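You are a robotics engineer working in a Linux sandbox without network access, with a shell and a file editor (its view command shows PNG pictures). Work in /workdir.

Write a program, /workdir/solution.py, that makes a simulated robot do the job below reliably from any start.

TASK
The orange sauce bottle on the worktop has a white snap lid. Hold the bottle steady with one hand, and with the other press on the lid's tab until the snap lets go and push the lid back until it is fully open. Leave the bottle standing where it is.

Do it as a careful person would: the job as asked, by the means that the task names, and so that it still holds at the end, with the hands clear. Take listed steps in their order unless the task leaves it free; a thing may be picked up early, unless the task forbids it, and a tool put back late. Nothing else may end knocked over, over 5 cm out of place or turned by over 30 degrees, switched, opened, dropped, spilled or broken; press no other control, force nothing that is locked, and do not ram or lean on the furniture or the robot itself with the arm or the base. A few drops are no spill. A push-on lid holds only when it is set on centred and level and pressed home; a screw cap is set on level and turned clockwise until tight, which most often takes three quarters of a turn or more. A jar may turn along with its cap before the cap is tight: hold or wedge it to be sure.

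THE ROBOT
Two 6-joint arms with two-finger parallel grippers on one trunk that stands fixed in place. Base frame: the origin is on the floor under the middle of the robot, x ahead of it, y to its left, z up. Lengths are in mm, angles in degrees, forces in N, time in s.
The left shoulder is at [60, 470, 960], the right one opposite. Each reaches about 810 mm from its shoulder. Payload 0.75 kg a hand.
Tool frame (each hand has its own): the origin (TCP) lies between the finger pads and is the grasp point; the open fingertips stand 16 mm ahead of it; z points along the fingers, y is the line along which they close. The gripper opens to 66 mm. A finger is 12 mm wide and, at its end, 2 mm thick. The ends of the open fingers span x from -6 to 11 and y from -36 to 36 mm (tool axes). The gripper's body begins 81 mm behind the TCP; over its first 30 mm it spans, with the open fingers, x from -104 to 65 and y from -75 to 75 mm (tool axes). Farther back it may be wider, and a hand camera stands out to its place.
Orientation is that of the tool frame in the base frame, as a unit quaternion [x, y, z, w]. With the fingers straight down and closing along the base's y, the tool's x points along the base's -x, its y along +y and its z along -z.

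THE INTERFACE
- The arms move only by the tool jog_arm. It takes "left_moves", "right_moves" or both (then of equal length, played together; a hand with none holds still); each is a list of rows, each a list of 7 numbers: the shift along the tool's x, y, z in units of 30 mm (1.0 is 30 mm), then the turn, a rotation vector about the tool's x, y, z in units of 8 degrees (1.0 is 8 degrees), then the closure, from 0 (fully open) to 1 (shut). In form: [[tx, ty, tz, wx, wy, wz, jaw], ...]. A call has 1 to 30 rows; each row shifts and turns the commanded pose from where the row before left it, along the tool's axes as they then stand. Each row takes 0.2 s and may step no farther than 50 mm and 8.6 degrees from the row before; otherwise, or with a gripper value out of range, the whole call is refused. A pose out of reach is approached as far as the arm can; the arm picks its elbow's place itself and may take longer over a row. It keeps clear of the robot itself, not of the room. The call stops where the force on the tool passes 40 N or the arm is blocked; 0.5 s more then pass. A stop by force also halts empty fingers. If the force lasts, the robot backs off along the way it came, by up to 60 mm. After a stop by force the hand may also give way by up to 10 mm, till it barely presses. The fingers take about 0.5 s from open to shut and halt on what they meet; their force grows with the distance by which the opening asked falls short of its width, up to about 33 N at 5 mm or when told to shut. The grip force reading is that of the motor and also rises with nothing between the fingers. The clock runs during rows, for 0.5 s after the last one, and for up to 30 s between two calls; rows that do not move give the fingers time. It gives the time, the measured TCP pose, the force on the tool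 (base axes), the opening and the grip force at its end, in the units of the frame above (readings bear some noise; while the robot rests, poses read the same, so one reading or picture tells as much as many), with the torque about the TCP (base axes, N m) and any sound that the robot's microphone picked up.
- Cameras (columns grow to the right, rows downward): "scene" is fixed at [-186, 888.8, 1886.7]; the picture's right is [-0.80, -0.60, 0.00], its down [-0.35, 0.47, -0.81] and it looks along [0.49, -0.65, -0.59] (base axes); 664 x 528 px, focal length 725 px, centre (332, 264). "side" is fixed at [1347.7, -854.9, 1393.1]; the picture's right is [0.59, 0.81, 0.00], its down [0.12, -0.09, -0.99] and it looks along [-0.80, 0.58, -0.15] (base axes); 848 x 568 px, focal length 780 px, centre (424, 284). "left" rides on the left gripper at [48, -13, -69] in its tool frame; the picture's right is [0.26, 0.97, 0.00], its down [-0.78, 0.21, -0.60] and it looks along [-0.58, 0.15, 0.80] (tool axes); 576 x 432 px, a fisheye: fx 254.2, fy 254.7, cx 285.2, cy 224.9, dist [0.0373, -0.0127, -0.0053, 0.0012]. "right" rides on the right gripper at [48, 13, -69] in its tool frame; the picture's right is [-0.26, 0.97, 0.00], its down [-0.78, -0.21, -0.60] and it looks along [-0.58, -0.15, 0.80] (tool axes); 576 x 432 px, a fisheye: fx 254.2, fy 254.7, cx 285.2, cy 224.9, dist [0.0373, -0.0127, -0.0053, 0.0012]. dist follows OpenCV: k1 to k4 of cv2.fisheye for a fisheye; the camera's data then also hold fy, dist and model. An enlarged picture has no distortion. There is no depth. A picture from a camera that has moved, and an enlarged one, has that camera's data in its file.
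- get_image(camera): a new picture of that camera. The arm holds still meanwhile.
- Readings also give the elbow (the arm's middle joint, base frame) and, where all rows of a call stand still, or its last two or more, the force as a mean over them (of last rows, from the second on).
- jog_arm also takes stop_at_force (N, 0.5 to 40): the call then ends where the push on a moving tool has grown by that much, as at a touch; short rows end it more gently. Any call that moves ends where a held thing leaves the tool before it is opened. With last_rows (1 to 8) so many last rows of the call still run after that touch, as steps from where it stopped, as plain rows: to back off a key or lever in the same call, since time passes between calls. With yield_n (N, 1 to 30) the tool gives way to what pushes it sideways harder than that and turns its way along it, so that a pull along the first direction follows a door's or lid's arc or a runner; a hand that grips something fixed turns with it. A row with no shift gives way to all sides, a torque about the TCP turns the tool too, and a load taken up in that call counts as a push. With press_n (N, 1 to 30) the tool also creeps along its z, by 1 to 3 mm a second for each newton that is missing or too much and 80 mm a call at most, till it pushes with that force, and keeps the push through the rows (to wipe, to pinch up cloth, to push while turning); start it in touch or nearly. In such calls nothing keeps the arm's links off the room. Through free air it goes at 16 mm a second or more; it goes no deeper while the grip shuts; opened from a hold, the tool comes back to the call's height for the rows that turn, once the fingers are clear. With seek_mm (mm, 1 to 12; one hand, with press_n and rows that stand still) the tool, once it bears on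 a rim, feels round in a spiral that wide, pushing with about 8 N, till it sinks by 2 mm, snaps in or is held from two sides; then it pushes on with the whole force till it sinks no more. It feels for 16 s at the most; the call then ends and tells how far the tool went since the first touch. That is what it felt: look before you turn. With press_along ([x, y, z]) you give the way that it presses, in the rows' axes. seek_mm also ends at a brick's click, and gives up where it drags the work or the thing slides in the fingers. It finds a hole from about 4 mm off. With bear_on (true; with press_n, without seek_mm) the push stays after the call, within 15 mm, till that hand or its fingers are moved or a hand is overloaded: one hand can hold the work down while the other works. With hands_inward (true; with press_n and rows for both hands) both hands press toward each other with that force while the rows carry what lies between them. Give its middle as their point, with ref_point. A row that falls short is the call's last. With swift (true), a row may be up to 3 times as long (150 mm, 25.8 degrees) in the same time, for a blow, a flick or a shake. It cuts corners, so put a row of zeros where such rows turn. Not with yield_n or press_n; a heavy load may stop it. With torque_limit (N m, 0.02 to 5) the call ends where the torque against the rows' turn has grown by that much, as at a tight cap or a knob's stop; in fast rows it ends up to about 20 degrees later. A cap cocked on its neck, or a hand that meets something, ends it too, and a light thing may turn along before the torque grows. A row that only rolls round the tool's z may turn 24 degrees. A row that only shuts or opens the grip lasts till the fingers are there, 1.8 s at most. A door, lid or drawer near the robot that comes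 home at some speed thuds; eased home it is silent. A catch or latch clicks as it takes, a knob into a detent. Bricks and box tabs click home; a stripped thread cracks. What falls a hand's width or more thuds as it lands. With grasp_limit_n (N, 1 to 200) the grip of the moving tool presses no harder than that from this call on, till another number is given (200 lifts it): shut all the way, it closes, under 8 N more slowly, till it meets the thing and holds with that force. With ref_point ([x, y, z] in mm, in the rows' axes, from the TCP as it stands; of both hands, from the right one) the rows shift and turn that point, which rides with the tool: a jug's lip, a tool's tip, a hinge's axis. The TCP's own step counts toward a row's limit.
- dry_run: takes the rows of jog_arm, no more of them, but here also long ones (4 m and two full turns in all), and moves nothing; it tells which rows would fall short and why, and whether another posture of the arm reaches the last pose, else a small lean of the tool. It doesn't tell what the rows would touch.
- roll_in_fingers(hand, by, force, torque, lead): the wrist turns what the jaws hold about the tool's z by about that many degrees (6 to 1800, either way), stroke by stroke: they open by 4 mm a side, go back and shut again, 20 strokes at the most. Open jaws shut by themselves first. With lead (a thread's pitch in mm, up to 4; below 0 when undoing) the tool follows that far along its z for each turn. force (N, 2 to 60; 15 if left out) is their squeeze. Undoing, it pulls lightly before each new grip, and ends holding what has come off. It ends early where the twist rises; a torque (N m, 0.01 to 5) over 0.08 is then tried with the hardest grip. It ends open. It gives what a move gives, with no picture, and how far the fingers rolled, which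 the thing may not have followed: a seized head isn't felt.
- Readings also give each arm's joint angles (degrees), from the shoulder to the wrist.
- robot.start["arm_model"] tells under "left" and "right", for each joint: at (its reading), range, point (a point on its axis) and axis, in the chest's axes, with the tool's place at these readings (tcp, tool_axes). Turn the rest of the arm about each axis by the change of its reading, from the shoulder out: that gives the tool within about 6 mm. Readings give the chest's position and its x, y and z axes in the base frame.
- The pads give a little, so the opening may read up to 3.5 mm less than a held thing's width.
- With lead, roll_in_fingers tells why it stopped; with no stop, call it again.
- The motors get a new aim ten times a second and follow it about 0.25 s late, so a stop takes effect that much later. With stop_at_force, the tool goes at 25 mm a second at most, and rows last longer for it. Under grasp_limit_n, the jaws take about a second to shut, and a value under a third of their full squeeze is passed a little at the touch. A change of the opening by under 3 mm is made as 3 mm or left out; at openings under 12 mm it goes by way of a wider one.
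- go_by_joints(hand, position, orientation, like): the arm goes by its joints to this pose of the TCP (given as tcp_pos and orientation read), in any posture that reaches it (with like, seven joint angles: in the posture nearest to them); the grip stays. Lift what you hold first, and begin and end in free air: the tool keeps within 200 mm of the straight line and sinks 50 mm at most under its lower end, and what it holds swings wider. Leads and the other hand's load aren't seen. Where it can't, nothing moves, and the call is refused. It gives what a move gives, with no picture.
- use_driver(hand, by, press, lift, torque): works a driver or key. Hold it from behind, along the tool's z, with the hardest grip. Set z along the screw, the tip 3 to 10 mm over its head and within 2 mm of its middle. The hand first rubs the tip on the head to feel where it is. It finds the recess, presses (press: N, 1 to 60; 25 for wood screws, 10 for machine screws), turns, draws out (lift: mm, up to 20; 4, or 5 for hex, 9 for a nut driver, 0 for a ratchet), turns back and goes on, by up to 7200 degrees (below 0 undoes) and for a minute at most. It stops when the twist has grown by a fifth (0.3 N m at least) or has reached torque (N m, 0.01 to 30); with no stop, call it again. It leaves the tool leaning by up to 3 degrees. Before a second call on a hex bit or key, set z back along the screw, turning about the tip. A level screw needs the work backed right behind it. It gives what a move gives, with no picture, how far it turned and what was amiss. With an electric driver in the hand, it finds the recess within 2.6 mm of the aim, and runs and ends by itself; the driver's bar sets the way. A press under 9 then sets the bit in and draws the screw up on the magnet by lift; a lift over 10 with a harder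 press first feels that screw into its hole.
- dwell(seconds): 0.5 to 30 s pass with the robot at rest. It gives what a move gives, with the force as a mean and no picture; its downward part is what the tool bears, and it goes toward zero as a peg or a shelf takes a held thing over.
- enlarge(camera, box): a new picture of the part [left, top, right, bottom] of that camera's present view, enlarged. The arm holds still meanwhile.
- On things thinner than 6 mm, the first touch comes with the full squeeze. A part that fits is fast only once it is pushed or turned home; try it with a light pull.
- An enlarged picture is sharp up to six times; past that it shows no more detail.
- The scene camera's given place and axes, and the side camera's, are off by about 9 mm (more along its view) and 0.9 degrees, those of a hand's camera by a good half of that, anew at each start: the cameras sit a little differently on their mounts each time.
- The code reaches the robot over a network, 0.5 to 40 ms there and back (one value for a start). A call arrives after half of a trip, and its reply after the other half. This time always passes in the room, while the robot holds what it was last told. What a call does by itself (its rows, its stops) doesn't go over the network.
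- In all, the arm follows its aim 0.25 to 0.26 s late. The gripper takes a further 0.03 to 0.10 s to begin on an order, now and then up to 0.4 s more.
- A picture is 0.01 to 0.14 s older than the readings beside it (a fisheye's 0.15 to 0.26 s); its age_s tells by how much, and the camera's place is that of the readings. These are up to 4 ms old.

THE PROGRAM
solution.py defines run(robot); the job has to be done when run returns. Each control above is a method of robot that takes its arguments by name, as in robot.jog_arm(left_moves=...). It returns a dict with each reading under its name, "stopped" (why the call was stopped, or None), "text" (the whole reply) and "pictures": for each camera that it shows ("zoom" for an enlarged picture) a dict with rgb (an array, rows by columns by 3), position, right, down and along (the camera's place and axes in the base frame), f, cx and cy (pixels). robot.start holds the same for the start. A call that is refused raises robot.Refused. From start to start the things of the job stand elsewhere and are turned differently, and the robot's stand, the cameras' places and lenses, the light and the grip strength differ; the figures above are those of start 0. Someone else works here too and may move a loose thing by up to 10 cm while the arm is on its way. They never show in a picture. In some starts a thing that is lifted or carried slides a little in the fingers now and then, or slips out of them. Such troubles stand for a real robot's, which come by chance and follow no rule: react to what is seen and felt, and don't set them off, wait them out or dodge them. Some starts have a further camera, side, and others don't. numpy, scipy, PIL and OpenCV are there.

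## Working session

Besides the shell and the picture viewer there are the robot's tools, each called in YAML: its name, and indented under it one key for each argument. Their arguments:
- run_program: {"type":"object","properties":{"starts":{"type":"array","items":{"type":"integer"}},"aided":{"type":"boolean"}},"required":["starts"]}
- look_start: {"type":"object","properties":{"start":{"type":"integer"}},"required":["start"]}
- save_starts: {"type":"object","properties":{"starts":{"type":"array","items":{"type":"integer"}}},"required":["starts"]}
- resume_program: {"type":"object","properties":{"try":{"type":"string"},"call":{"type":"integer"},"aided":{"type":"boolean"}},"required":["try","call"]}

Start 0 reads:
time_s: 0.0
left_tcp_pos: [300.6, 470.0, 1157.7]
left_orientation: [0.001, 1.0, -0.001, -0.004]
left_wrist_force: [0.5, -0.7, -0.3]
left_ft_torque: [0.03, -0.02, 0.01]
left_finger_gap: 66.0
left_finger_force: 0.1
left_joint angles: [-0.1, -19.2, 0.0, 90.9, 0.1, 108.9, -0.2]
left_elbow: [18.1, 469.9, 1262.9]
right_tcp_pos: [300.2, -469.6, 1158.4]
right_orientation: [0.0, 1.0, 0.001, -0.003]
right_wrist_force: [-0.2, -0.3, -0.7]
right_ft_torque: [0.02, -0.07, 0.01]
right_finger_gap: 66.0
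right_finger_force: 0.0
right_joint angles: [0.0, -19.3, 0.0, 90.8, 0.1, 108.9, 0.1]
right_elbow: [16.9, -469.9, 1263.0]
chest position: [0.1, 0.1, 959.9]
chest axes: [[1.0, 0.0, 0.0], [0.0, 1.0, 0.0], [0.0, 0.0, 1.0]]
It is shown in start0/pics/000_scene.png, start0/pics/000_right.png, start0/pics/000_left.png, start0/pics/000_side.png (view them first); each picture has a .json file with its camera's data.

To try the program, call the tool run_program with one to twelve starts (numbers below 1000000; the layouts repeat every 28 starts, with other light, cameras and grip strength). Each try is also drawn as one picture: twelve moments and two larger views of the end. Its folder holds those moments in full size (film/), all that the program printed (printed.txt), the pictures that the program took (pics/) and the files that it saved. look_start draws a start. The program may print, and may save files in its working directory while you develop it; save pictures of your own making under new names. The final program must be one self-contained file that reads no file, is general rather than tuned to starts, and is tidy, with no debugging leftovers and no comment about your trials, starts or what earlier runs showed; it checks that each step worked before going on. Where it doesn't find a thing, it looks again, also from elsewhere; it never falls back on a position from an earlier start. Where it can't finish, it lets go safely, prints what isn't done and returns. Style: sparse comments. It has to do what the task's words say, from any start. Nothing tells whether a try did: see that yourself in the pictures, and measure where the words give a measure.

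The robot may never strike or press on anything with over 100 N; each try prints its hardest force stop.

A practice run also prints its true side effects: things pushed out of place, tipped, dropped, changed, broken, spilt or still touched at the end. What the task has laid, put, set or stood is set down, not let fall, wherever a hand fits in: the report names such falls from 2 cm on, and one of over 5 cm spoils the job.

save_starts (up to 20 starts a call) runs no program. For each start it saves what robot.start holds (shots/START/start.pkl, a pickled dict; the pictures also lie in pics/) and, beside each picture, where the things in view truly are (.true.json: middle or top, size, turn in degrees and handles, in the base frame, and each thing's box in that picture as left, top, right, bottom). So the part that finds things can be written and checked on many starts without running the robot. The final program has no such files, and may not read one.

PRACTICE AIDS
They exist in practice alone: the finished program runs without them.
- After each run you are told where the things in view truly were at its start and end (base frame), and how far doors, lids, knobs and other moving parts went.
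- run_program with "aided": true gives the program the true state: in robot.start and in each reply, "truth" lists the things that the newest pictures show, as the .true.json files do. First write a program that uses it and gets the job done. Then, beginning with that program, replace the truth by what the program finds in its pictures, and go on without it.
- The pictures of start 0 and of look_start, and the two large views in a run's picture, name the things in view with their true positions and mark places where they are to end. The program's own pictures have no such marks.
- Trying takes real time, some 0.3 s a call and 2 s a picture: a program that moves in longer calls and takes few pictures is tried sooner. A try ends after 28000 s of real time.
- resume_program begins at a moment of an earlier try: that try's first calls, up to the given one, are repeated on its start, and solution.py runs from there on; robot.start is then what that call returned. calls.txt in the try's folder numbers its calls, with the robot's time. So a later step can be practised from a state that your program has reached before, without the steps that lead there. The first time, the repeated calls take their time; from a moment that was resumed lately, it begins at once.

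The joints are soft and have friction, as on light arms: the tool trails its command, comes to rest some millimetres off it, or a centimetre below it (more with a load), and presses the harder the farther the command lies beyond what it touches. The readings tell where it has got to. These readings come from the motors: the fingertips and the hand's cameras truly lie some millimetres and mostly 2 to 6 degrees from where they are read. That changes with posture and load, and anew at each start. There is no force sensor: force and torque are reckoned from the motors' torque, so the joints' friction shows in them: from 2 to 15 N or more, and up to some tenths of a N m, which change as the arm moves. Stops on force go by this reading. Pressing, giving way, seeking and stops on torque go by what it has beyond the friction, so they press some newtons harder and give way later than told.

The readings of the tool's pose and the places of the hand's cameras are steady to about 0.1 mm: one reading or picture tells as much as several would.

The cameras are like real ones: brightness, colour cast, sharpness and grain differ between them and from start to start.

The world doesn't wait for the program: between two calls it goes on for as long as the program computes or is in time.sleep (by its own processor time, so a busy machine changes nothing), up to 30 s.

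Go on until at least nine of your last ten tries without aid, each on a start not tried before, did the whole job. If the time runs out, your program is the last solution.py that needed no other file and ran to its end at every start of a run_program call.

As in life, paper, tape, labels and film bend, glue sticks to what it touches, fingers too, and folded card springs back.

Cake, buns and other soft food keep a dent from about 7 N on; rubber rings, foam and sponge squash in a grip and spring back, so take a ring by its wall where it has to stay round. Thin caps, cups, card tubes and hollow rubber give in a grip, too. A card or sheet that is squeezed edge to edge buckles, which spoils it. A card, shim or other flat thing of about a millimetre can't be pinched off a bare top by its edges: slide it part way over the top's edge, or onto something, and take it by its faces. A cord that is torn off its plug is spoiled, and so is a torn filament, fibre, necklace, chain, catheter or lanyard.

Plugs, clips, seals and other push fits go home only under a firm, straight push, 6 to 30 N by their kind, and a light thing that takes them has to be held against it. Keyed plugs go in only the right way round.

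```bash
cd /workdir && ls -laR . | head -50 && cat start0/pics/*.json && nproc && python3 -c "import cv2, numpy, scipy; print(cv2.__version__, numpy.__version__, scipy.__version__)"
```

```text
.:
total 16
drwxr-xr-x  4 agent agent 4096 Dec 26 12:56 .
drwxr-xr-x 22 root  root  4096 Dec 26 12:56 ..
drwxr-xr-x  2 agent agent 4096 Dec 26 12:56 pics
drwxr-xr-x  3 agent agent 4096 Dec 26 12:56 start0

./pics:
total 8
drwxr-xr-x 2 agent agent 4096 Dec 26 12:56 .
drwxr-xr-x 4 agent agent 4096 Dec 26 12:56 ..

./start0:
total 12
drwxr-xr-x 3 agent agent 4096 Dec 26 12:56 .
drwxr-xr-x 4 agent agent 4096 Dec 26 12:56 ..
drwxr-xr-x 2 agent agent 4096 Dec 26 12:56 pics

./start0/pics:
total 2260
drwxr-xr-x 2 agent agent   4096 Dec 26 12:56 .
drwxr-xr-x 3 agent agent   4096 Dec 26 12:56 ..
-rw-r--r-- 1 agent agent    272 Jan  1  1970 000_left.json
-rw-r--r-- 1 agent agent 357910 Jan  1  1970 000_left.png
-rw-r--r-- 1 agent agent    274 Jan  1  1970 000_right.json
-rw-r--r-- 1 agent agent 364146 Jan  1  1970 000_right.png
-rw-r--r-- 1 agent agent    198 Jan  1  1970 000_scene.json
-rw-r--r-- 1 agent agent 722983 Jan  1  1970 000_scene.png
-rw-r--r-- 1 agent agent    196 Jan  1  1970 000_side.json
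-rw-r--r-- 1 agent agent 839196 Jan  1  1970 000_side.png
{"position": [254.1, 457.5, 1227.9], "right": [-0.2537, 0.9673, 0.0018], "down": [0.7823, 0.2041, 0.5886], "along": [0.569, 0.1507, -0.8084], "f": 254.2, "cx": 285.2, "cy": 224.9, "fy": 254.7, "dist": [0.0373, -0.0127, -0.0053, 0.0012], "model": "fisheye", "age_s": 0.222}{"position": [251.7, -456.2, 1227.8], "right": [0.2575, 0.9663, 0.0003], "down": [0.7795, -0.2079, 0.591], "along": [0.5711, -0.1519, -0.8067], "f": 254.2, "cx": 285.2, "cy": 224.9, "fy": 254.7, "dist": [0.0373, -0.0127, -0.0053, 0.0012], "model": "fisheye", "age_s": 0.176}{"position": [-186.0, 888.8, 1886.7], "right": [-0.7995, -0.6007, 0.0], "down": [-0.3528, 0.4696, -0.8094], "along": [0.4862, -0.6471, -0.5873], "f": 725.3, "cx": 332.0, "cy": 264.0, "age_s": 0.093}{"position": [1347.7, -854.9, 1393.1], "right": [0.5878, 0.809, 0.0], "down": [0.1239, -0.0901, -0.9882], "along": [-0.7995, 0.5809, -0.1532], "f": 780.3, "cx": 424.0, "cy": 284.0, "age_s": 0.058}2
4.12.0 2.3.5 1.16.1
```

View /workdir/start0/pics/000_scene.png

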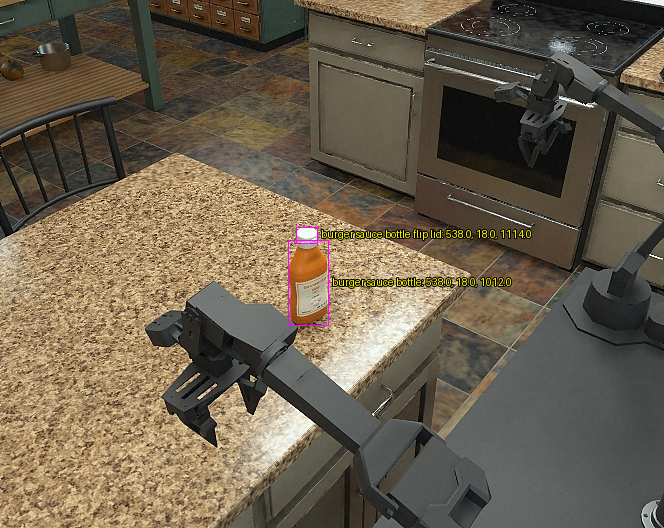

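View /workdir/start0/pics/000_side.png

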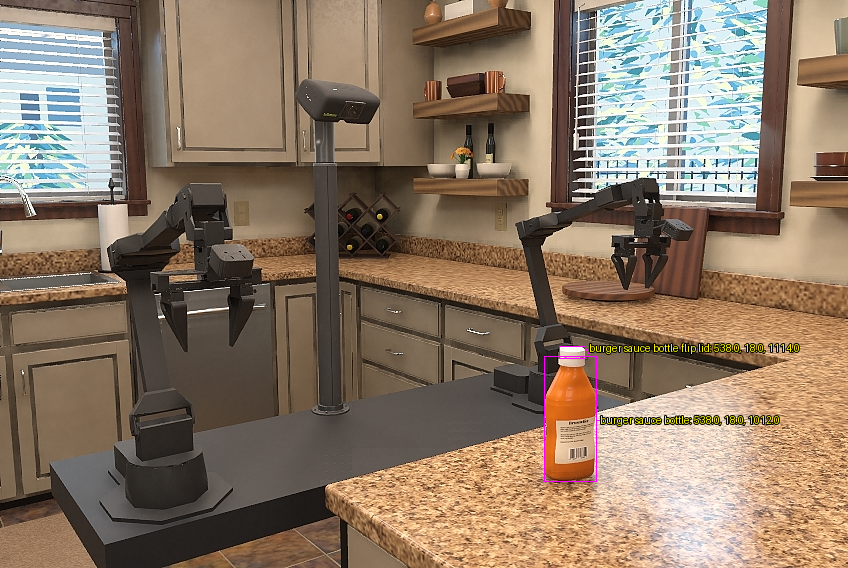

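View /workdir/start0/pics/000_left.png

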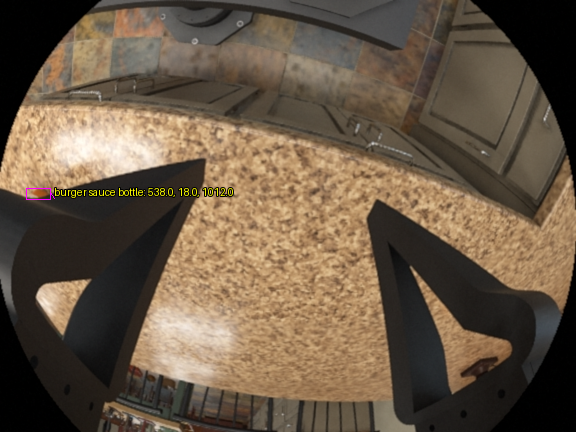

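View /workdir/start0/pics/000_right.png

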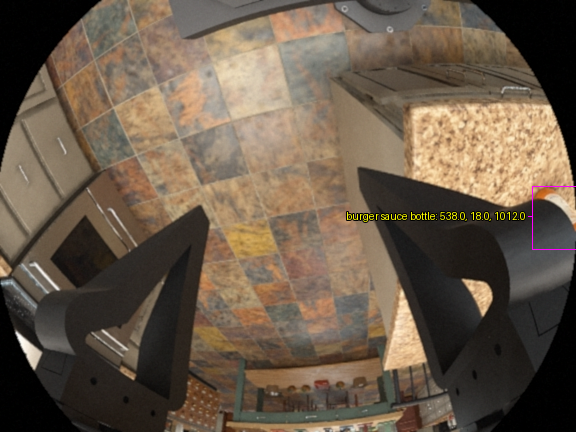

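save_starts:
  starts: [0,1,2,3,4,5,6,7,8,9,10,11,12,13,14,15,16,17,18,19]

```text
shots/0: start.pkl, pics/000_scene.true.json, pics/000_right.true.json, pics/000_left.true.json, pics/000_side.true.json
shots/1: start.pkl, pics/000_scene.true.json, pics/000_right.true.json, pics/000_left.true.json, pics/000_side.true.json
shots/2: start.pkl, pics/000_scene.true.json, pics/000_right.true.json, pics/000_left.true.json, pics/000_side.true.json
shots/3: start.pkl, pics/000_scene.true.json, pics/000_right.true.json, pics/000_left.true.json, pics/000_side.true.json
shots/4: start.pkl, pics/000_scene.true.json, pics/000_right.true.json, pics/000_left.true.json, pics/000_side.true.json
shots/5: start.pkl, pics/000_scene.true.json, pics/000_right.true.json, pics/000_left.true.json, pics/000_side.true.json
shots/6: start.pkl, pics/000_scene.true.json, pics/000_right.true.json, pics/000_left.true.json, pics/000_side.true.json
shots/7: start.pkl, pics/000_scene.true.json, pics/000_right.true.json, pics/000_left.true.json, pics/000_side.true.json
shots/8: start.pkl, pics/000_scene.true.json, pics/000_right.true.json, pics/000_left.true.json, pics/000_side.true.json
shots/9: start.pkl, pics/000_scene.true.json, pics/000_right.true.json, pics/000_left.true.json, pics/000_side.true.json
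shots/10: start.pkl, pics/000_scene.true.json, pics/000_right.true.json, pics/000_left.true.json, pics/000_side.true.json
shots/11: start.pkl, pics/000_scene.true.json, pics/000_right.true.json, pics/000_left.true.json, pics/000_side.true.json
shots/12: start.pkl, pics/000_scene.true.json, pics/000_right.true.json, pics/000_left.true.json, pics/000_side.true.json
shots/13: start.pkl, pics/000_scene.true.json, pics/000_right.true.json, pics/000_left.true.json, pics/000_side.true.json
shots/14: start.pkl, pics/000_scene.true.json, pics/000_right.true.json, pics/000_left.true.json, pics/000_side.true.json
shots/15: start.pkl, pics/000_scene.true.json, pics/000_right.true.json, pics/000_left.true.json, pics/000_side.true.json
shots/16: start.pkl, pics/000_scene.true.json, pics/000_right.true.json, pics/000_left.true.json, pics/000_side.true.json
shots/17: start.pkl, pics/000_scene.true.json, pics/000_right.true.json, pics/000_left.true.json, pics/000_side.true.json
shots/18: start.pkl, pics/000_scene.true.json, pics/000_right.true.json, pics/000_left.true.json, pics/000_side.true.json
shots/19: start.pkl, pics/000_scene.true.json, pics/000_right.true.json, pics/000_left.true.json, pics/000_side.true.json
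```

save_starts:
  starts: [20,21,22,23,24,25,26,27,28,29,30,31,32,33,34,35,36,37,38,39]

```text
shots/20: start.pkl, pics/000_scene.true.json, pics/000_right.true.json, pics/000_left.true.json, pics/000_side.true.json
shots/21: start.pkl, pics/000_scene.true.json, pics/000_right.true.json, pics/000_left.true.json, pics/000_side.true.json
shots/22: start.pkl, pics/000_scene.true.json, pics/000_right.true.json, pics/000_left.true.json, pics/000_side.true.json
shots/23: start.pkl, pics/000_scene.true.json, pics/000_right.true.json, pics/000_left.true.json, pics/000_side.true.json
shots/24: start.pkl, pics/000_scene.true.json, pics/000_right.true.json, pics/000_left.true.json, pics/000_side.true.json
shots/25: start.pkl, pics/000_scene.true.json, pics/000_right.true.json, pics/000_left.true.json, pics/000_side.true.json
shots/26: start.pkl, pics/000_scene.true.json, pics/000_right.true.json, pics/000_left.true.json, pics/000_side.true.json
shots/27: start.pkl, pics/000_scene.true.json, pics/000_right.true.json, pics/000_left.true.json, pics/000_side.true.json
shots/28: start.pkl, pics/000_scene.true.json, pics/000_right.true.json, pics/000_left.true.json, pics/000_side.true.json
shots/29: start.pkl, pics/000_scene.true.json, pics/000_right.true.json, pics/000_left.true.json, pics/000_side.true.json
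shots/30: start.pkl, pics/000_scene.true.json, pics/000_right.true.json, pics/000_left.true.json, pics/000_side.true.json
shots/31: start.pkl, pics/000_scene.true.json, pics/000_right.true.json, pics/000_left.true.json, pics/000_side.true.json
shots/32: start.pkl, pics/000_scene.true.json, pics/000_right.true.json, pics/000_left.true.json, pics/000_side.true.json
shots/33: start.pkl, pics/000_scene.true.json, pics/000_right.true.json, pics/000_left.true.json, pics/000_side.true.json
shots/34: start.pkl, pics/000_scene.true.json, pics/000_right.true.json, pics/000_left.true.json, pics/000_side.true.json
shots/35: start.pkl, pics/000_scene.true.json, pics/000_right.true.json, pics/000_left.true.json, pics/000_side.true.json
shots/36: start.pkl, pics/000_scene.true.json, pics/000_right.true.json, pics/000_left.true.json, pics/000_side.true.json
shots/37: start.pkl, pics/000_scene.true.json, pics/000_right.true.json, pics/000_left.true.json, pics/000_side.true.json
shots/38: start.pkl, pics/000_scene.true.json, pics/000_right.true.json, pics/000_left.true.json, pics/000_side.true.json
shots/39: start.pkl, pics/000_scene.true.json, pics/000_right.true.json, pics/000_left.true.json, pics/000_side.true.json
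```

```bash
cd /workdir && ls shots/0 shots/0/pics && cat shots/0/pics/000_scene.true.json; echo; python3 -c "
import pickle, pprint
s=pickle.load(open('shots/0/start.pkl','rb'))
for k,v in s.items():
    if k=='pictures':
        for c,p in v.items(): print(c,{a:(b.shape if a=='rgb' else b) for a,b in p.items()})
    else: print(k, ':', end=' '); pprint.pprint(v,width=200)
"
```

```text
shots/0:
pics
start.pkl

shots/0/pics:
000_left.json
000_left.png
000_left.true.json
000_right.json
000_right.png
000_right.true.json
000_scene.json
000_scene.png
000_scene.true.json
000_side.json
000_side.png
000_side.true.json
{"time_s": 0.0, "things": [{"name": "burger sauce bottle", "centre": [538.0, 18.0, 1012.0], "size": [82.0, 52.0, 195.0], "yaw": -105.0, "tilt": 0, "foot_top_z": [914.0, 1109.0], "box": [288, 240, 328, 325]}, {"name": "burger sauce bottle flip lid", "centre": [538.0, 18.0, 1114.0], "handles": [[517.0, 24.0, 1111.0]], "moves": "turns", "axis": [0.26, 0.97, 0.0], "pivot": [557.0, 13.0, 1111.0], "now": -0.0, "shut_open": [0.0, 150.0], "box": [296, 227, 317, 243]}]}
stopped : None
text : ('time_s: 0.0\n'
 'left_tcp_pos: [300.6, 470.0, 1157.7]\n'
 'left_orientation: [0.001, 1.0, -0.001, -0.004]\n'
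 'left_wrist_force: [0.5, -0.7, -0.3]\n'
 'left_ft_torque: [0.03, -0.02, 0.01]\n'
 'left_finger_gap: 66.0\n'
 'left_finger_force: 0.1\n'
 'left_joint angles: [-0.1, -19.2, 0.0, 90.9, 0.1, 108.9, -0.2]\n'
 'left_elbow: [18.1, 469.9, 1262.9]\n'
 'right_tcp_pos: [300.2, -469.6, 1158.4]\n'
 'right_orientation: [0.0, 1.0, 0.001, -0.003]\n'
 'right_wrist_force: [-0.2, -0.3, -0.7]\n'
 'right_ft_torque: [0.02, -0.07, 0.01]\n'
 'right_finger_gap: 66.0\n'
 'right_finger_force: 0.0\n'
 'right_joint angles: [0.0, -19.3, 0.0, 90.8, 0.1, 108.9, 0.1]\n'
 'right_elbow: [16.9, -469.9, 1263.0]\n'
 'chest position: [0.1, 0.1, 959.9]\n'
 'chest axes: [[1.0, 0.0, 0.0], [0.0, 1.0, 0.0], [0.0, 0.0, 1.0]]')
time_s : 0.0
left_tcp_pos : [300.6, 470.0, 1157.7]
left_orientation : [0.001, 1.0, -0.001, -0.004]
left_wrist_force : [0.5, -0.7, -0.3]
left_ft_torque : [0.03, -0.02, 0.01]
left_finger_gap : 66.0
left_finger_force : 0.1
left_joint angles : [-0.1, -19.2, 0.0, 90.9, 0.1, 108.9, -0.2]
left_elbow : [18.1, 469.9, 1262.9]
right_tcp_pos : [300.2, -469.6, 1158.4]
right_orientation : [0.0, 1.0, 0.001, -0.003]
right_wrist_force : [-0.2, -0.3, -0.7]
right_ft_torque : [0.02, -0.07, 0.01]
right_finger_gap : 66.0
right_finger_force : 0.0
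right_joint angles : [0.0, -19.3, 0.0, 90.8, 0.1, 108.9, 0.1]
right_elbow : [16.9, -469.9, 1263.0]
chest position : [0.1, 0.1, 959.9]
chest axes : [[1.0, 0.0, 0.0], [0.0, 1.0, 0.0], [0.0, 0.0, 1.0]]
scene {'position': array([-186. ,  888.8, 1886.7]), 'right': array([-0.7995, -0.6007,  0.    ]), 'down': array([-0.3528,  0.4696, -0.8094]), 'along': array([ 0.4862, -0.6471, -0.5873]), 'f': 725.3, 'cx': 332.0, 'cy': 264.0, 'age_s': 0.093, 'rgb': (528, 664, 3)}
right {'position': array([ 251.7, -456.2, 1227.8]), 'right': array([2.575e-01, 9.663e-01, 3.000e-04]), 'down': array([ 0.7795, -0.2079,  0.591 ]), 'along': array([ 0.5711, -0.1519, -0.8067]), 'f': 254.2, 'cx': 285.2, 'cy': 224.9, 'fy': 254.7, 'dist': array([ 0.0373, -0.0127, -0.0053,  0.0012]), 'model': 'fisheye', 'age_s': 0.176, 'rgb': (432, 576, 3)}
left {'position': array([ 254.1,  457.5, 1227.9]), 'right': array([-0.2537,  0.9673,  0.0018]), 'down': array([0.7823, 0.2041, 0.5886]), 'along': array([ 0.569 ,  0.1507, -0.8084]), 'f': 254.2, 'cx': 285.2, 'cy': 224.9, 'fy': 254.7, 'dist': array([ 0.0373, -0.0127, -0.0053,  0.0012]), 'model': 'fisheye', 'age_s': 0.222, 'rgb': (432, 576, 3)}
side {'position': array([1347.7, -854.9, 1393.1]), 'right': array([0.5878, 0.809 , 0.    ]), 'down': array([ 0.1239, -0.0901, -0.9882]), 'along': array([-0.7995,  0.5809, -0.1532]), 'f': 780.3, 'cx': 424.0, 'cy': 284.0, 'age_s': 0.058, 'rgb': (568, 848, 3)}
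arm_model : {'left': {'at': [-0.09, -19.21, 0.0, 90.87, 0.09, 108.91, -0.21],
          'axis': [[0.0, 0.0, -1.0], [-0.0016, 1.0, 0.0], [0.0, 0.0, 0.0], [-0.0016, 1.0, 0.0], [-0.9492, -0.0015, -0.3148], [-0.0011, 1.0, -0.0015], [0.0098, 0.0015, 1.0]],
          'point': [[60.0, 470.0, -48.0], [60.0, 470.0, 0.0], [60.0, 470.0, 0.0], [17.5, 469.9, 302.9], [207.3, 470.2, 365.8], [302.3, 470.4, 397.3], [301.2, 470.2, 292.6]],
          'range': [[-175.0, 175.0], [-104.0, 70.0], [0.0, 0.0], [2.0, 178.0], [-175.0, 175.0], [-105.0, 126.0], [-175.0, 175.0]],
          'slides': [False, False, False, False, False, False, False],
          'tcp': [300.4, 470.1, 197.6],
          'tool_axes': [[-1.0, 0.0018, 0.009], [0.0018, 1.0, -0.0015], [-0.009, -0.0015, -1.0]]},
 'right': {'at': [0.04, -19.32, 0.0, 90.77, 0.1, 108.9, 0.07],
           'axis': [[0.0, 0.0, 1.0], [-0.0007, 1.0, 0.0], [0.0, 0.0, 0.0], [-0.0007, 1.0, 0.0], [0.9481, 0.0007, 0.3181], [-0.0013, 1.0, 0.0017], [-0.0062, 0.0017, -1.0]],
           'point': [[60.0, -470.0, -48.1], [60.0, -470.0, 0.0], [60.0, -470.0, 0.0], [17.0, -470.0, 302.8], [206.6, -469.9, 366.4], [301.4, -469.8, 398.2], [300.7, -469.6, 293.5]],
           'range': [[-175.0, 175.0], [-104.0, 70.0], [0.0, 0.0], [2.0, 178.0], [-175.0, 175.0], [-105.0, 126.0], [-175.0, 175.0]],
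           'slides': [False, False, False, False, False, False, False],
           'tcp': [300.2, -469.5, 198.5],
           'tool_axes': [[-1.0, 0.0008, 0.0054], [0.0008, 1.0, 0.0017], [-0.0054, 0.0017, -1.0]]}}
```

```bash
cd /workdir && python3 -c "
import pickle, json, numpy as np
for i in range(40):
    s=pickle.load(open(f'shots/{i}/start.pkl','rb'))
    t=json.load(open(f'shots/{i}/pics/000_scene.true.json'))['things']
    b=[x for x in t if x['name']=='burger sauce bottle']; l=[x for x in t if 'lid' in x['name']]
    print(i, list(s['pictures'].keys())[3:], s['chest position'], s['left_tcp_pos'], s['pictures']['scene']['position'], round(s['pictures']['scene']['f']), len(t))
    for x in t: print('     ', {k:v for k,v in x.items() if k not in('box','moves','tilt')})
"
```

```text
0 ['side'] [0.1, 0.1, 959.9] [300.6, 470.0, 1157.7] [-186.   888.8 1886.7] 725 2
      {'name': 'burger sauce bottle', 'centre': [538.0, 18.0, 1012.0], 'size': [82.0, 52.0, 195.0], 'yaw': -105.0, 'foot_top_z': [914.0, 1109.0]}
      {'name': 'burger sauce bottle flip lid', 'centre': [538.0, 18.0, 1114.0], 'handles': [[517.0, 24.0, 1111.0]], 'axis': [0.26, 0.97, 0.0], 'pivot': [557.0, 13.0, 1111.0], 'now': -0.0, 'shut_open': [0.0, 150.0]}
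1 ['side'] [0.0, 0.1, 959.7] [300.5, 469.5, 1157.8] [ 596.2  723.9 1759.9] 661 2
      {'name': 'burger sauce bottle', 'centre': [529.0, -64.0, 1012.0], 'size': [82.0, 52.0, 195.0], 'yaw': -163.0, 'foot_top_z': [914.0, 1109.0]}
      {'name': 'burger sauce bottle flip lid', 'centre': [529.0, -64.0, 1114.0], 'handles': [[522.0, -43.0, 1111.0]], 'axis': [0.95, 0.3, 0.0], 'pivot': [535.0, -83.0, 1111.0], 'now': -0.0, 'shut_open': [0.0, 150.0]}
2 ['side'] [0.0, -0.1, 960.0] [300.4, 470.2, 1157.7] [-134.1 -263.5 1920.1] 578 2
      {'name': 'burger sauce bottle', 'centre': [494.0, -146.0, 1012.0], 'size': [82.0, 52.0, 195.0], 'yaw': 100.0, 'foot_top_z': [914.0, 1109.0]}
      {'name': 'burger sauce bottle flip lid', 'centre': [494.0, -146.0, 1114.0], 'handles': [[516.0, -142.0, 1111.0]], 'axis': [0.17, -0.99, 0.0], 'pivot': [474.0, -149.0, 1111.0], 'now': -0.0, 'shut_open': [0.0, 150.0]}
3 ['side'] [0.1, 0.1, 960.0] [300.5, 470.6, 1158.3] [ 280.5 -730.3 1750.9] 725 2
      {'name': 'burger sauce bottle', 'centre': [402.0, 21.0, 1012.0], 'size': [82.0, 52.0, 195.0], 'yaw': -48.0, 'foot_top_z': [914.0, 1109.0]}
      {'name': 'burger sauce bottle flip lid', 'centre': [402.0, 21.0, 1114.0], 'handles': [[386.0, 6.0, 1111.0]], 'axis': [-0.67, 0.74, 0.0], 'pivot': [417.0, 34.0, 1111.0], 'now': -0.0, 'shut_open': [0.0, 150.0]}
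4 ['side'] [0.1, -0.0, 960.0] [300.4, 470.0, 1158.0] [ 394.8 -640.5 1880.9] 725 2
      {'name': 'burger sauce bottle', 'centre': [531.0, -18.0, 1012.0], 'size': [82.0, 52.0, 195.0], 'yaw': 175.0, 'foot_top_z': [914.0, 1109.0]}
      {'name': 'burger sauce bottle flip lid', 'centre': [531.0, -18.0, 1114.0], 'handles': [[533.0, 4.0, 1111.0]], 'axis': [1.0, -0.09, 0.0], 'pivot': [529.0, -38.0, 1111.0], 'now': -0.0, 'shut_open': [0.0, 150.0]}
5 ['side'] [0.0, -0.0, 959.9] [300.5, 470.5, 1157.7] [  22.6  569.8 1822.6] 566 2
      {'name': 'burger sauce bottle', 'centre': [523.0, -21.0, 1012.0], 'size': [82.0, 52.0, 195.0], 'yaw': -95.0, 'foot_top_z': [914.0, 1109.0]}
      {'name': 'burger sauce bottle flip lid', 'centre': [523.0, -21.0, 1114.0], 'handles': [[501.0, -19.0, 1111.0]], 'axis': [0.09, 1.0, 0.0], 'pivot': [543.0, -23.0, 1111.0], 'now': -0.0, 'shut_open': [0.0, 150.0]}
6 ['side'] [-0.0, -0.1, 960.0] [300.2, 470.4, 1158.4] [ 925.9  160.8 1919.4] 583 2
      {'name': 'burger sauce bottle', 'centre': [478.0, -100.0, 1012.0], 'size': [82.0, 52.0, 195.0], 'yaw': 18.0, 'foot_top_z': [914.0, 1109.0]}
      {'name': 'burger sauce bottle flip lid', 'centre': [478.0, -100.0, 1114.0], 'handles': [[485.0, -121.0, 1111.0]], 'axis': [-0.95, -0.31, 0.0], 'pivot': [472.0, -81.0, 1111.0], 'now': -0.0, 'shut_open': [0.0, 150.0]}
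7 ['side'] [-0.0, -0.0, 960.1] [299.8, 470.4, 1158.2] [ 271.1 -626.7 1863.3] 725 2
      {'name': 'burger sauce bottle', 'centre': [428.0, -19.0, 1012.0], 'size': [82.0, 52.0, 195.0], 'yaw': 9.0, 'foot_top_z': [914.0, 1109.0]}
      {'name': 'burger sauce bottle flip lid', 'centre': [428.0, -19.0, 1114.0], 'handles': [[431.0, -41.0, 1111.0]], 'axis': [-0.99, -0.15, 0.0], 'pivot': [425.0, 1.0, 1111.0], 'now': -0.0, 'shut_open': [0.0, 150.0]}
8 ['side'] [-0.2, -0.1, 960.0] [300.6, 470.6, 1158.2] [-754.1 -929.6 1996.7] 725 2
      {'name': 'burger sauce bottle', 'centre': [496.0, -48.0, 1012.0], 'size': [82.0, 52.0, 195.0], 'yaw': 124.0, 'foot_top_z': [914.0, 1109.0]}
      {'name': 'burger sauce bottle flip lid', 'centre': [496.0, -48.0, 1114.0], 'handles': [[514.0, -36.0, 1111.0]], 'axis': [0.56, -0.83, 0.0], 'pivot': [479.0, -59.0, 1111.0], 'now': -0.0, 'shut_open': [0.0, 150.0]}
9 ['side'] [-0.0, -0.2, 959.8] [300.6, 469.9, 1157.8] [-433.2 -678.3 1998.2] 725 2
      {'name': 'burger sauce bottle', 'centre': [388.0, -132.0, 1012.0], 'size': [82.0, 52.0, 195.0], 'yaw': -102.0, 'foot_top_z': [914.0, 1109.0]}
      {'name': 'burger sauce bottle flip lid', 'centre': [388.0, -132.0, 1114.0], 'handles': [[367.0, -127.0, 1111.0]], 'axis': [0.22, 0.98, 0.0], 'pivot': [408.0, -136.0, 1111.0], 'now': -0.0, 'shut_open': [0.0, 150.0]}
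10 ['side'] [0.0, 0.1, 960.0] [300.5, 470.0, 1157.9] [ 677.2 -649.7 1778. ] 725 2
      {'name': 'burger sauce bottle', 'centre': [487.0, -56.0, 1012.0], 'size': [82.0, 52.0, 195.0], 'yaw': 53.0, 'foot_top_z': [914.0, 1109.0]}
      {'name': 'burger sauce bottle flip lid', 'centre': [487.0, -56.0, 1114.0], 'handles': [[505.0, -69.0, 1111.0]], 'axis': [-0.6, -0.8, 0.0], 'pivot': [471.0, -44.0, 1111.0], 'now': -0.0, 'shut_open': [0.0, 150.0]}
11 ['side'] [0.0, 0.1, 959.9] [300.7, 469.7, 1157.9] [1039.7  497.2 1678.2] 668 2
      {'name': 'burger sauce bottle', 'centre': [519.0, -113.0, 1012.0], 'size': [82.0, 52.0, 195.0], 'yaw': 171.0, 'foot_top_z': [914.0, 1109.0]}
      {'name': 'burger sauce bottle flip lid', 'centre': [519.0, -113.0, 1114.0], 'handles': [[522.0, -91.0, 1111.0]], 'axis': [0.99, -0.15, 0.0], 'pivot': [516.0, -133.0, 1111.0], 'now': -0.0, 'shut_open': [0.0, 150.0]}
12 ['side'] [-0.2, 0.1, 960.0] [300.4, 470.3, 1158.3] [ 617.3 -566.2 1893.5] 725 2
      {'name': 'burger sauce bottle', 'centre': [510.0, -34.0, 1012.0], 'size': [82.0, 52.0, 195.0], 'yaw': 117.0, 'foot_top_z': [914.0, 1109.0]}
      {'name': 'burger sauce bottle flip lid', 'centre': [510.0, -34.0, 1114.0], 'handles': [[530.0, -24.0, 1111.0]], 'axis': [0.46, -0.89, 0.0], 'pivot': [492.0, -43.0, 1111.0], 'now': -0.0, 'shut_open': [0.0, 150.0]}
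13 ['side'] [-0.1, 0.2, 959.9] [300.5, 470.2, 1157.7] [-476.8 -351.8 2209.7] 725 2
      {'name': 'burger sauce bottle', 'centre': [316.0, -184.0, 1012.0], 'size': [82.0, 52.0, 195.0], 'yaw': -84.0, 'foot_top_z': [914.0, 1109.0]}
      {'name': 'burger sauce bottle flip lid', 'centre': [316.0, -184.0, 1114.0], 'handles': [[294.0, -186.0, 1111.0]], 'axis': [-0.1, 1.0, 0.0], 'pivot': [336.0, -182.0, 1111.0], 'now': -0.0, 'shut_open': [0.0, 150.0]}
14 ['side'] [0.3, -0.0, 959.9] [300.0, 469.7, 1158.0] [1101.7 -374.9 1771. ] 658 2
      {'name': 'burger sauce bottle', 'centre': [567.0, 46.0, 1012.0], 'size': [82.0, 52.0, 195.0], 'yaw': -11.0, 'foot_top_z': [914.0, 1109.0]}
      {'name': 'burger sauce bottle flip lid', 'centre': [567.0, 46.0, 1114.0], 'handles': [[563.0, 24.0, 1111.0]], 'axis': [-0.98, 0.19, 0.0], 'pivot': [571.0, 66.0, 1111.0], 'now': -0.0, 'shut_open': [0.0, 150.0]}
15 ['side'] [0.1, -0.0, 959.9] [300.5, 469.8, 1157.9] [7.0000e-01 7.6760e+02 2.1678e+03] 725 2
      {'name': 'burger sauce bottle', 'centre': [383.0, -120.0, 1012.0], 'size': [82.0, 52.0, 195.0], 'yaw': -137.0, 'foot_top_z': [914.0, 1109.0]}
      {'name': 'burger sauce bottle flip lid', 'centre': [383.0, -120.0, 1114.0], 'handles': [[368.0, -104.0, 1111.0]], 'axis': [0.73, 0.68, 0.0], 'pivot': [397.0, -135.0, 1111.0], 'now': -0.0, 'shut_open': [0.0, 150.0]}
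16 ['side'] [0.0, 0.1, 960.0] [300.2, 470.9, 1158.6] [ 853.4 -340.8 1903.9] 725 2
      {'name': 'burger sauce bottle', 'centre': [481.0, -23.0, 1012.0], 'size': [82.0, 52.0, 195.0], 'yaw': 35.0, 'foot_top_z': [914.0, 1109.0]}
      {'name': 'burger sauce bottle flip lid', 'centre': [481.0, -23.0, 1114.0], 'handles': [[494.0, -41.0, 1111.0]], 'axis': [-0.82, -0.57, 0.0], 'pivot': [470.0, -7.0, 1111.0], 'now': -0.0, 'shut_open': [0.0, 150.0]}
17 ['side'] [-0.1, 0.0, 959.9] [300.2, 469.8, 1158.4] [ 158.1 -640.4 1816.4] 725 2
      {'name': 'burger sauce bottle', 'centre': [599.0, 55.0, 1012.0], 'size': [82.0, 52.0, 195.0], 'yaw': -78.0, 'foot_top_z': [914.0, 1109.0]}
      {'name': 'burger sauce bottle flip lid', 'centre': [599.0, 55.0, 1114.0], 'handles': [[577.0, 51.0, 1111.0]], 'axis': [-0.2, 0.98, 0.0], 'pivot': [619.0, 59.0, 1111.0], 'now': -0.0, 'shut_open': [0.0, 150.0]}
18 ['side'] [-0.1, 0.0, 960.0] [300.8, 470.2, 1157.9] [   2.6  716.9 1685. ] 650 2
      {'name': 'burger sauce bottle', 'centre': [413.0, 15.0, 1012.0], 'size': [82.0, 52.0, 195.0], 'yaw': 58.0, 'foot_top_z': [914.0, 1109.0]}
      {'name': 'burger sauce bottle flip lid', 'centre': [413.0, 15.0, 1114.0], 'handles': [[432.0, 3.0, 1111.0]], 'axis': [-0.53, -0.85, 0.0], 'pivot': [396.0, 26.0, 1111.0], 'now': -0.0, 'shut_open': [0.0, 150.0]}
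19 ['side'] [0.0, 0.0, 960.0] [300.1, 470.2, 1157.7] [-134.1 -947.8 1853.4] 725 2
      {'name': 'burger sauce bottle', 'centre': [524.0, 63.0, 1012.0], 'size': [82.0, 52.0, 195.0], 'yaw': -46.0, 'foot_top_z': [914.0, 1109.0]}
      {'name': 'burger sauce bottle flip lid', 'centre': [524.0, 63.0, 1114.0], 'handles': [[508.0, 48.0, 1111.0]], 'axis': [-0.69, 0.72, 0.0], 'pivot': [538.0, 77.0, 1111.0], 'now': -0.0, 'shut_open': [0.0, 150.0]}
20 ['side'] [-0.0, 0.1, 960.2] [300.4, 469.7, 1158.7] [ 972.6 -448.2 1672.1] 614 2
      {'name': 'burger sauce bottle', 'centre': [435.0, -23.0, 1012.0], 'size': [82.0, 52.0, 195.0], 'yaw': 154.0, 'foot_top_z': [914.0, 1109.0]}
      {'name': 'burger sauce bottle flip lid', 'centre': [435.0, -23.0, 1114.0], 'handles': [[445.0, -3.0, 1111.0]], 'axis': [0.9, -0.44, 0.0], 'pivot': [426.0, -41.0, 1111.0], 'now': -0.0, 'shut_open': [0.0, 150.0]}
21 ['side'] [-0.0, 0.2, 960.0] [300.3, 469.7, 1158.0] [ 233.3 -601.6 1886.2] 725 2
      {'name': 'burger sauce bottle', 'centre': [408.0, 34.0, 1012.0], 'size': [82.0, 52.0, 195.0], 'yaw': -18.0, 'foot_top_z': [914.0, 1109.0]}
      {'name': 'burger sauce bottle flip lid', 'centre': [408.0, 34.0, 1114.0], 'handles': [[401.0, 13.0, 1111.0]], 'axis': [-0.95, 0.31, 0.0], 'pivot': [414.0, 53.0, 1111.0], 'now': -0.0, 'shut_open': [0.0, 150.0]}
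22 ['side'] [0.0, 0.0, 960.0] [300.3, 469.7, 1158.2] [-150.2  590.  1695.5] 725 2
      {'name': 'burger sauce bottle', 'centre': [453.0, 5.0, 1012.0], 'size': [82.0, 52.0, 195.0], 'yaw': -13.0, 'foot_top_z': [914.0, 1109.0]}
      {'name': 'burger sauce bottle flip lid', 'centre': [453.0, 5.0, 1114.0], 'handles': [[448.0, -16.0, 1111.0]], 'axis': [-0.97, 0.23, 0.0], 'pivot': [458.0, 24.0, 1111.0], 'now': -0.0, 'shut_open': [0.0, 150.0]}
23 ['side'] [0.1, 0.1, 960.0] [300.4, 469.7, 1158.3] [ 599.6  698.4 1776.8] 703 2
      {'name': 'burger sauce bottle', 'centre': [510.0, 14.0, 1012.0], 'size': [82.0, 52.0, 195.0], 'yaw': -150.0, 'foot_top_z': [914.0, 1109.0]}
      {'name': 'burger sauce bottle flip lid', 'centre': [510.0, 14.0, 1114.0], 'handles': [[499.0, 33.0, 1111.0]], 'axis': [0.87, 0.5, 0.0], 'pivot': [520.0, -3.0, 1111.0], 'now': -0.0, 'shut_open': [0.0, 150.0]}
24 ['side'] [0.0, 0.0, 959.7] [300.0, 470.1, 1157.7] [ 933.9 -374.9 1920.8] 725 2
      {'name': 'burger sauce bottle', 'centre': [570.0, 84.0, 1012.0], 'size': [82.0, 52.0, 195.0], 'yaw': -150.0, 'foot_top_z': [914.0, 1109.0]}
      {'name': 'burger sauce bottle flip lid', 'centre': [570.0, 84.0, 1114.0], 'handles': [[559.0, 103.0, 1111.0]], 'axis': [0.87, 0.5, 0.0], 'pivot': [580.0, 67.0, 1111.0], 'now': -0.0, 'shut_open': [0.0, 150.0]}
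25 ['side'] [0.0, -0.0, 960.0] [300.6, 469.6, 1158.1] [ 639.6  664.9 1768.4] 674 2
      {'name': 'burger sauce bottle', 'centre': [464.0, -86.0, 1012.0], 'size': [82.0, 52.0, 195.0], 'yaw': -147.0, 'foot_top_z': [914.0, 1109.0]}
      {'name': 'burger sauce bottle flip lid', 'centre': [464.0, -86.0, 1114.0], 'handles': [[452.0, -67.0, 1111.0]], 'axis': [0.84, 0.54, 0.0], 'pivot': [475.0, -103.0, 1111.0], 'now': -0.0, 'shut_open': [0.0, 150.0]}
26 ['side'] [0.0, 0.1, 960.0] [300.6, 470.2, 1157.5] [ -97.8  718.6 1680.4] 715 2
      {'name': 'burger sauce bottle', 'centre': [344.0, -51.0, 1012.0], 'size': [82.0, 52.0, 195.0], 'yaw': 90.0, 'foot_top_z': [914.0, 1109.0]}
      {'name': 'burger sauce bottle flip lid', 'centre': [344.0, -51.0, 1114.0], 'handles': [[366.0, -51.0, 1111.0]], 'axis': [-0.01, -1.0, 0.0], 'pivot': [324.0, -51.0, 1111.0], 'now': -0.0, 'shut_open': [0.0, 150.0]}
27 ['side'] [0.1, 0.1, 960.1] [300.2, 469.6, 1158.3] [ 738.7  655.  1687.3] 725 2
      {'name': 'burger sauce bottle', 'centre': [421.0, -137.0, 1012.0], 'size': [82.0, 52.0, 195.0], 'yaw': -171.0, 'foot_top_z': [914.0, 1109.0]}
      {'name': 'burger sauce bottle flip lid', 'centre': [421.0, -137.0, 1114.0], 'handles': [[417.0, -115.0, 1111.0]], 'axis': [0.99, 0.16, 0.0], 'pivot': [424.0, -157.0, 1111.0], 'now': -0.0, 'shut_open': [0.0, 150.0]}
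28 ['side'] [-0.0, -0.2, 960.0] [300.4, 470.1, 1157.5] [ -81.1  651.1 2179.1] 725 2
      {'name': 'burger sauce bottle', 'centre': [538.0, 18.0, 1012.0], 'size': [82.0, 52.0, 195.0], 'yaw': -105.0, 'foot_top_z': [914.0, 1109.0]}
      {'name': 'burger sauce bottle flip lid', 'centre': [538.0, 18.0, 1114.0], 'handles': [[517.0, 24.0, 1111.0]], 'axis': [0.26, 0.97, 0.0], 'pivot': [557.0, 13.0, 1111.0], 'now': -0.0, 'shut_open': [0.0, 150.0]}
29 ['side'] [0.1, -0.0, 960.0] [300.5, 469.6, 1157.7] [ 919.5  847.2 2024.2] 725 2
      {'name': 'burger sauce bottle', 'centre': [529.0, -64.0, 1012.0], 'size': [82.0, 52.0, 195.0], 'yaw': -163.0, 'foot_top_z': [914.0, 1109.0]}
      {'name': 'burger sauce bottle flip lid', 'centre': [529.0, -64.0, 1114.0], 'handles': [[522.0, -43.0, 1111.0]], 'axis': [0.95, 0.3, 0.0], 'pivot': [535.0, -83.0, 1111.0], 'now': -0.0, 'shut_open': [0.0, 150.0]}
30 ['side'] [0.0, -0.1, 960.2] [300.3, 469.9, 1157.6] [1128.2 -264.7 1654.3] 591 2
      {'name': 'burger sauce bottle', 'centre': [494.0, -146.0, 1012.0], 'size': [82.0, 52.0, 195.0], 'yaw': 100.0, 'foot_top_z': [914.0, 1109.0]}
      {'name': 'burger sauce bottle flip lid', 'centre': [494.0, -146.0, 1114.0], 'handles': [[516.0, -142.0, 1111.0]], 'axis': [0.17, -0.99, 0.0], 'pivot': [474.0, -149.0, 1111.0], 'now': -0.0, 'shut_open': [0.0, 150.0]}
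31 ['side'] [-0.1, -0.1, 960.1] [300.4, 470.7, 1158.2] [ -760.9 -1581.1  2236.1] 725 2
      {'name': 'burger sauce bottle', 'centre': [402.0, 21.0, 1012.0], 'size': [82.0, 52.0, 195.0], 'yaw': -48.0, 'foot_top_z': [914.0, 1109.0]}
      {'name': 'burger sauce bottle flip lid', 'centre': [402.0, 21.0, 1114.0], 'handles': [[386.0, 6.0, 1111.0]], 'axis': [-0.67, 0.74, 0.0], 'pivot': [417.0, 34.0, 1111.0], 'now': -0.0, 'shut_open': [0.0, 150.0]}
32 ['side'] [-0.1, 0.1, 959.9] [300.4, 469.9, 1158.2] [ 720.8 -539.1 1905.3] 725 2
      {'name': 'burger sauce bottle', 'centre': [531.0, -18.0, 1012.0], 'size': [82.0, 52.0, 195.0], 'yaw': 175.0, 'foot_top_z': [914.0, 1109.0]}
      {'name': 'burger sauce bottle flip lid', 'centre': [531.0, -18.0, 1114.0], 'handles': [[533.0, 4.0, 1111.0]], 'axis': [1.0, -0.09, 0.0], 'pivot': [529.0, -38.0, 1111.0], 'now': -0.0, 'shut_open': [0.0, 150.0]}
33 ['side'] [-0.1, -0.2, 959.8] [300.7, 470.3, 1157.8] [ 534.1  591.9 1900. ] 725 2
      {'name': 'burger sauce bottle', 'centre': [523.0, -21.0, 1012.0], 'size': [82.0, 52.0, 195.0], 'yaw': -95.0, 'foot_top_z': [914.0, 1109.0]}
      {'name': 'burger sauce bottle flip lid', 'centre': [523.0, -21.0, 1114.0], 'handles': [[501.0, -19.0, 1111.0]], 'axis': [0.09, 1.0, 0.0], 'pivot': [543.0, -23.0, 1111.0], 'now': -0.0, 'shut_open': [0.0, 150.0]}
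34 ['side'] [-0.1, 0.0, 960.1] [300.2, 470.3, 1158.3] [ 672.7  701.4 1712.1] 725 2
      {'name': 'burger sauce bottle', 'centre': [478.0, -100.0, 1012.0], 'size': [82.0, 52.0, 195.0], 'yaw': 18.0, 'foot_top_z': [914.0, 1109.0]}
      {'name': 'burger sauce bottle flip lid', 'centre': [478.0, -100.0, 1114.0], 'handles': [[485.0, -121.0, 1111.0]], 'axis': [-0.95, -0.31, 0.0], 'pivot': [472.0, -81.0, 1111.0], 'now': -0.0, 'shut_open': [0.0, 150.0]}
35 ['side'] [0.1, -0.1, 959.8] [300.1, 470.4, 1157.8] [ 474.5 -553.4 1911.9] 725 2
      {'name': 'burger sauce bottle', 'centre': [428.0, -19.0, 1012.0], 'size': [82.0, 52.0, 195.0], 'yaw': 9.0, 'foot_top_z': [914.0, 1109.0]}
      {'name': 'burger sauce bottle flip lid', 'centre': [428.0, -19.0, 1114.0], 'handles': [[431.0, -41.0, 1111.0]], 'axis': [-0.99, -0.15, 0.0], 'pivot': [425.0, 1.0, 1111.0], 'now': -0.0, 'shut_open': [0.0, 150.0]}
36 ['side'] [-0.0, 0.0, 960.1] [300.6, 470.6, 1158.1] [ 604.4  671.3 1789. ] 670 2
      {'name': 'burger sauce bottle', 'centre': [496.0, -48.0, 1012.0], 'size': [82.0, 52.0, 195.0], 'yaw': 124.0, 'foot_top_z': [914.0, 1109.0]}
      {'name': 'burger sauce bottle flip lid', 'centre': [496.0, -48.0, 1114.0], 'handles': [[514.0, -36.0, 1111.0]], 'axis': [0.56, -0.83, 0.0], 'pivot': [479.0, -59.0, 1111.0], 'now': -0.0, 'shut_open': [0.0, 150.0]}
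37 ['side'] [0.0, 0.0, 960.0] [300.2, 469.9, 1157.9] [-444.1 -634.6 2024.2] 725 2
      {'name': 'burger sauce bottle', 'centre': [388.0, -132.0, 1012.0], 'size': [82.0, 52.0, 195.0], 'yaw': -102.0, 'foot_top_z': [914.0, 1109.0]}
      {'name': 'burger sauce bottle flip lid', 'centre': [388.0, -132.0, 1114.0], 'handles': [[367.0, -127.0, 1111.0]], 'axis': [0.22, 0.98, 0.0], 'pivot': [408.0, -136.0, 1111.0], 'now': -0.0, 'shut_open': [0.0, 150.0]}
38 ['side'] [0.0, -0.1, 960.0] [300.5, 469.9, 1157.8] [1115.    13.2 1744.7] 573 2
      {'name': 'burger sauce bottle', 'centre': [487.0, -56.0, 1012.0], 'size': [82.0, 52.0, 195.0], 'yaw': 53.0, 'foot_top_z': [914.0, 1109.0]}
      {'name': 'burger sauce bottle flip lid', 'centre': [487.0, -56.0, 1114.0], 'handles': [[505.0, -69.0, 1111.0]], 'axis': [-0.6, -0.8, 0.0], 'pivot': [471.0, -44.0, 1111.0], 'now': -0.0, 'shut_open': [0.0, 150.0]}
39 ['side'] [-0.1, -0.1, 960.0] [300.3, 469.9, 1158.2] [ 617.6 -615.2 1871. ] 725 2
      {'name': 'burger sauce bottle', 'centre': [519.0, -113.0, 1012.0], 'size': [82.0, 52.0, 195.0], 'yaw': 171.0, 'foot_top_z': [914.0, 1109.0]}
      {'name': 'burger sauce bottle flip lid', 'centre': [519.0, -113.0, 1114.0], 'handles': [[522.0, -91.0, 1111.0]], 'axis': [0.99, -0.15, 0.0], 'pivot': [516.0, -133.0, 1111.0], 'now': -0.0, 'shut_open': [0.0, 150.0]}
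```

```bash
cd /workdir && mkdir -p dev && python3 -c "
from PIL import Image
for k in range(2):
    W=Image.new('RGB',(498*4,396*4))
    for i in range(16):
        im=Image.open(f'shots/{i+16*k}/pics/000_scene.png').resize((498,396))
        W.paste(im,((i%4)*498,(i//4)*396))
    W.save(f'dev/scenes{k}.png')
"
```

```text
(no output)
```

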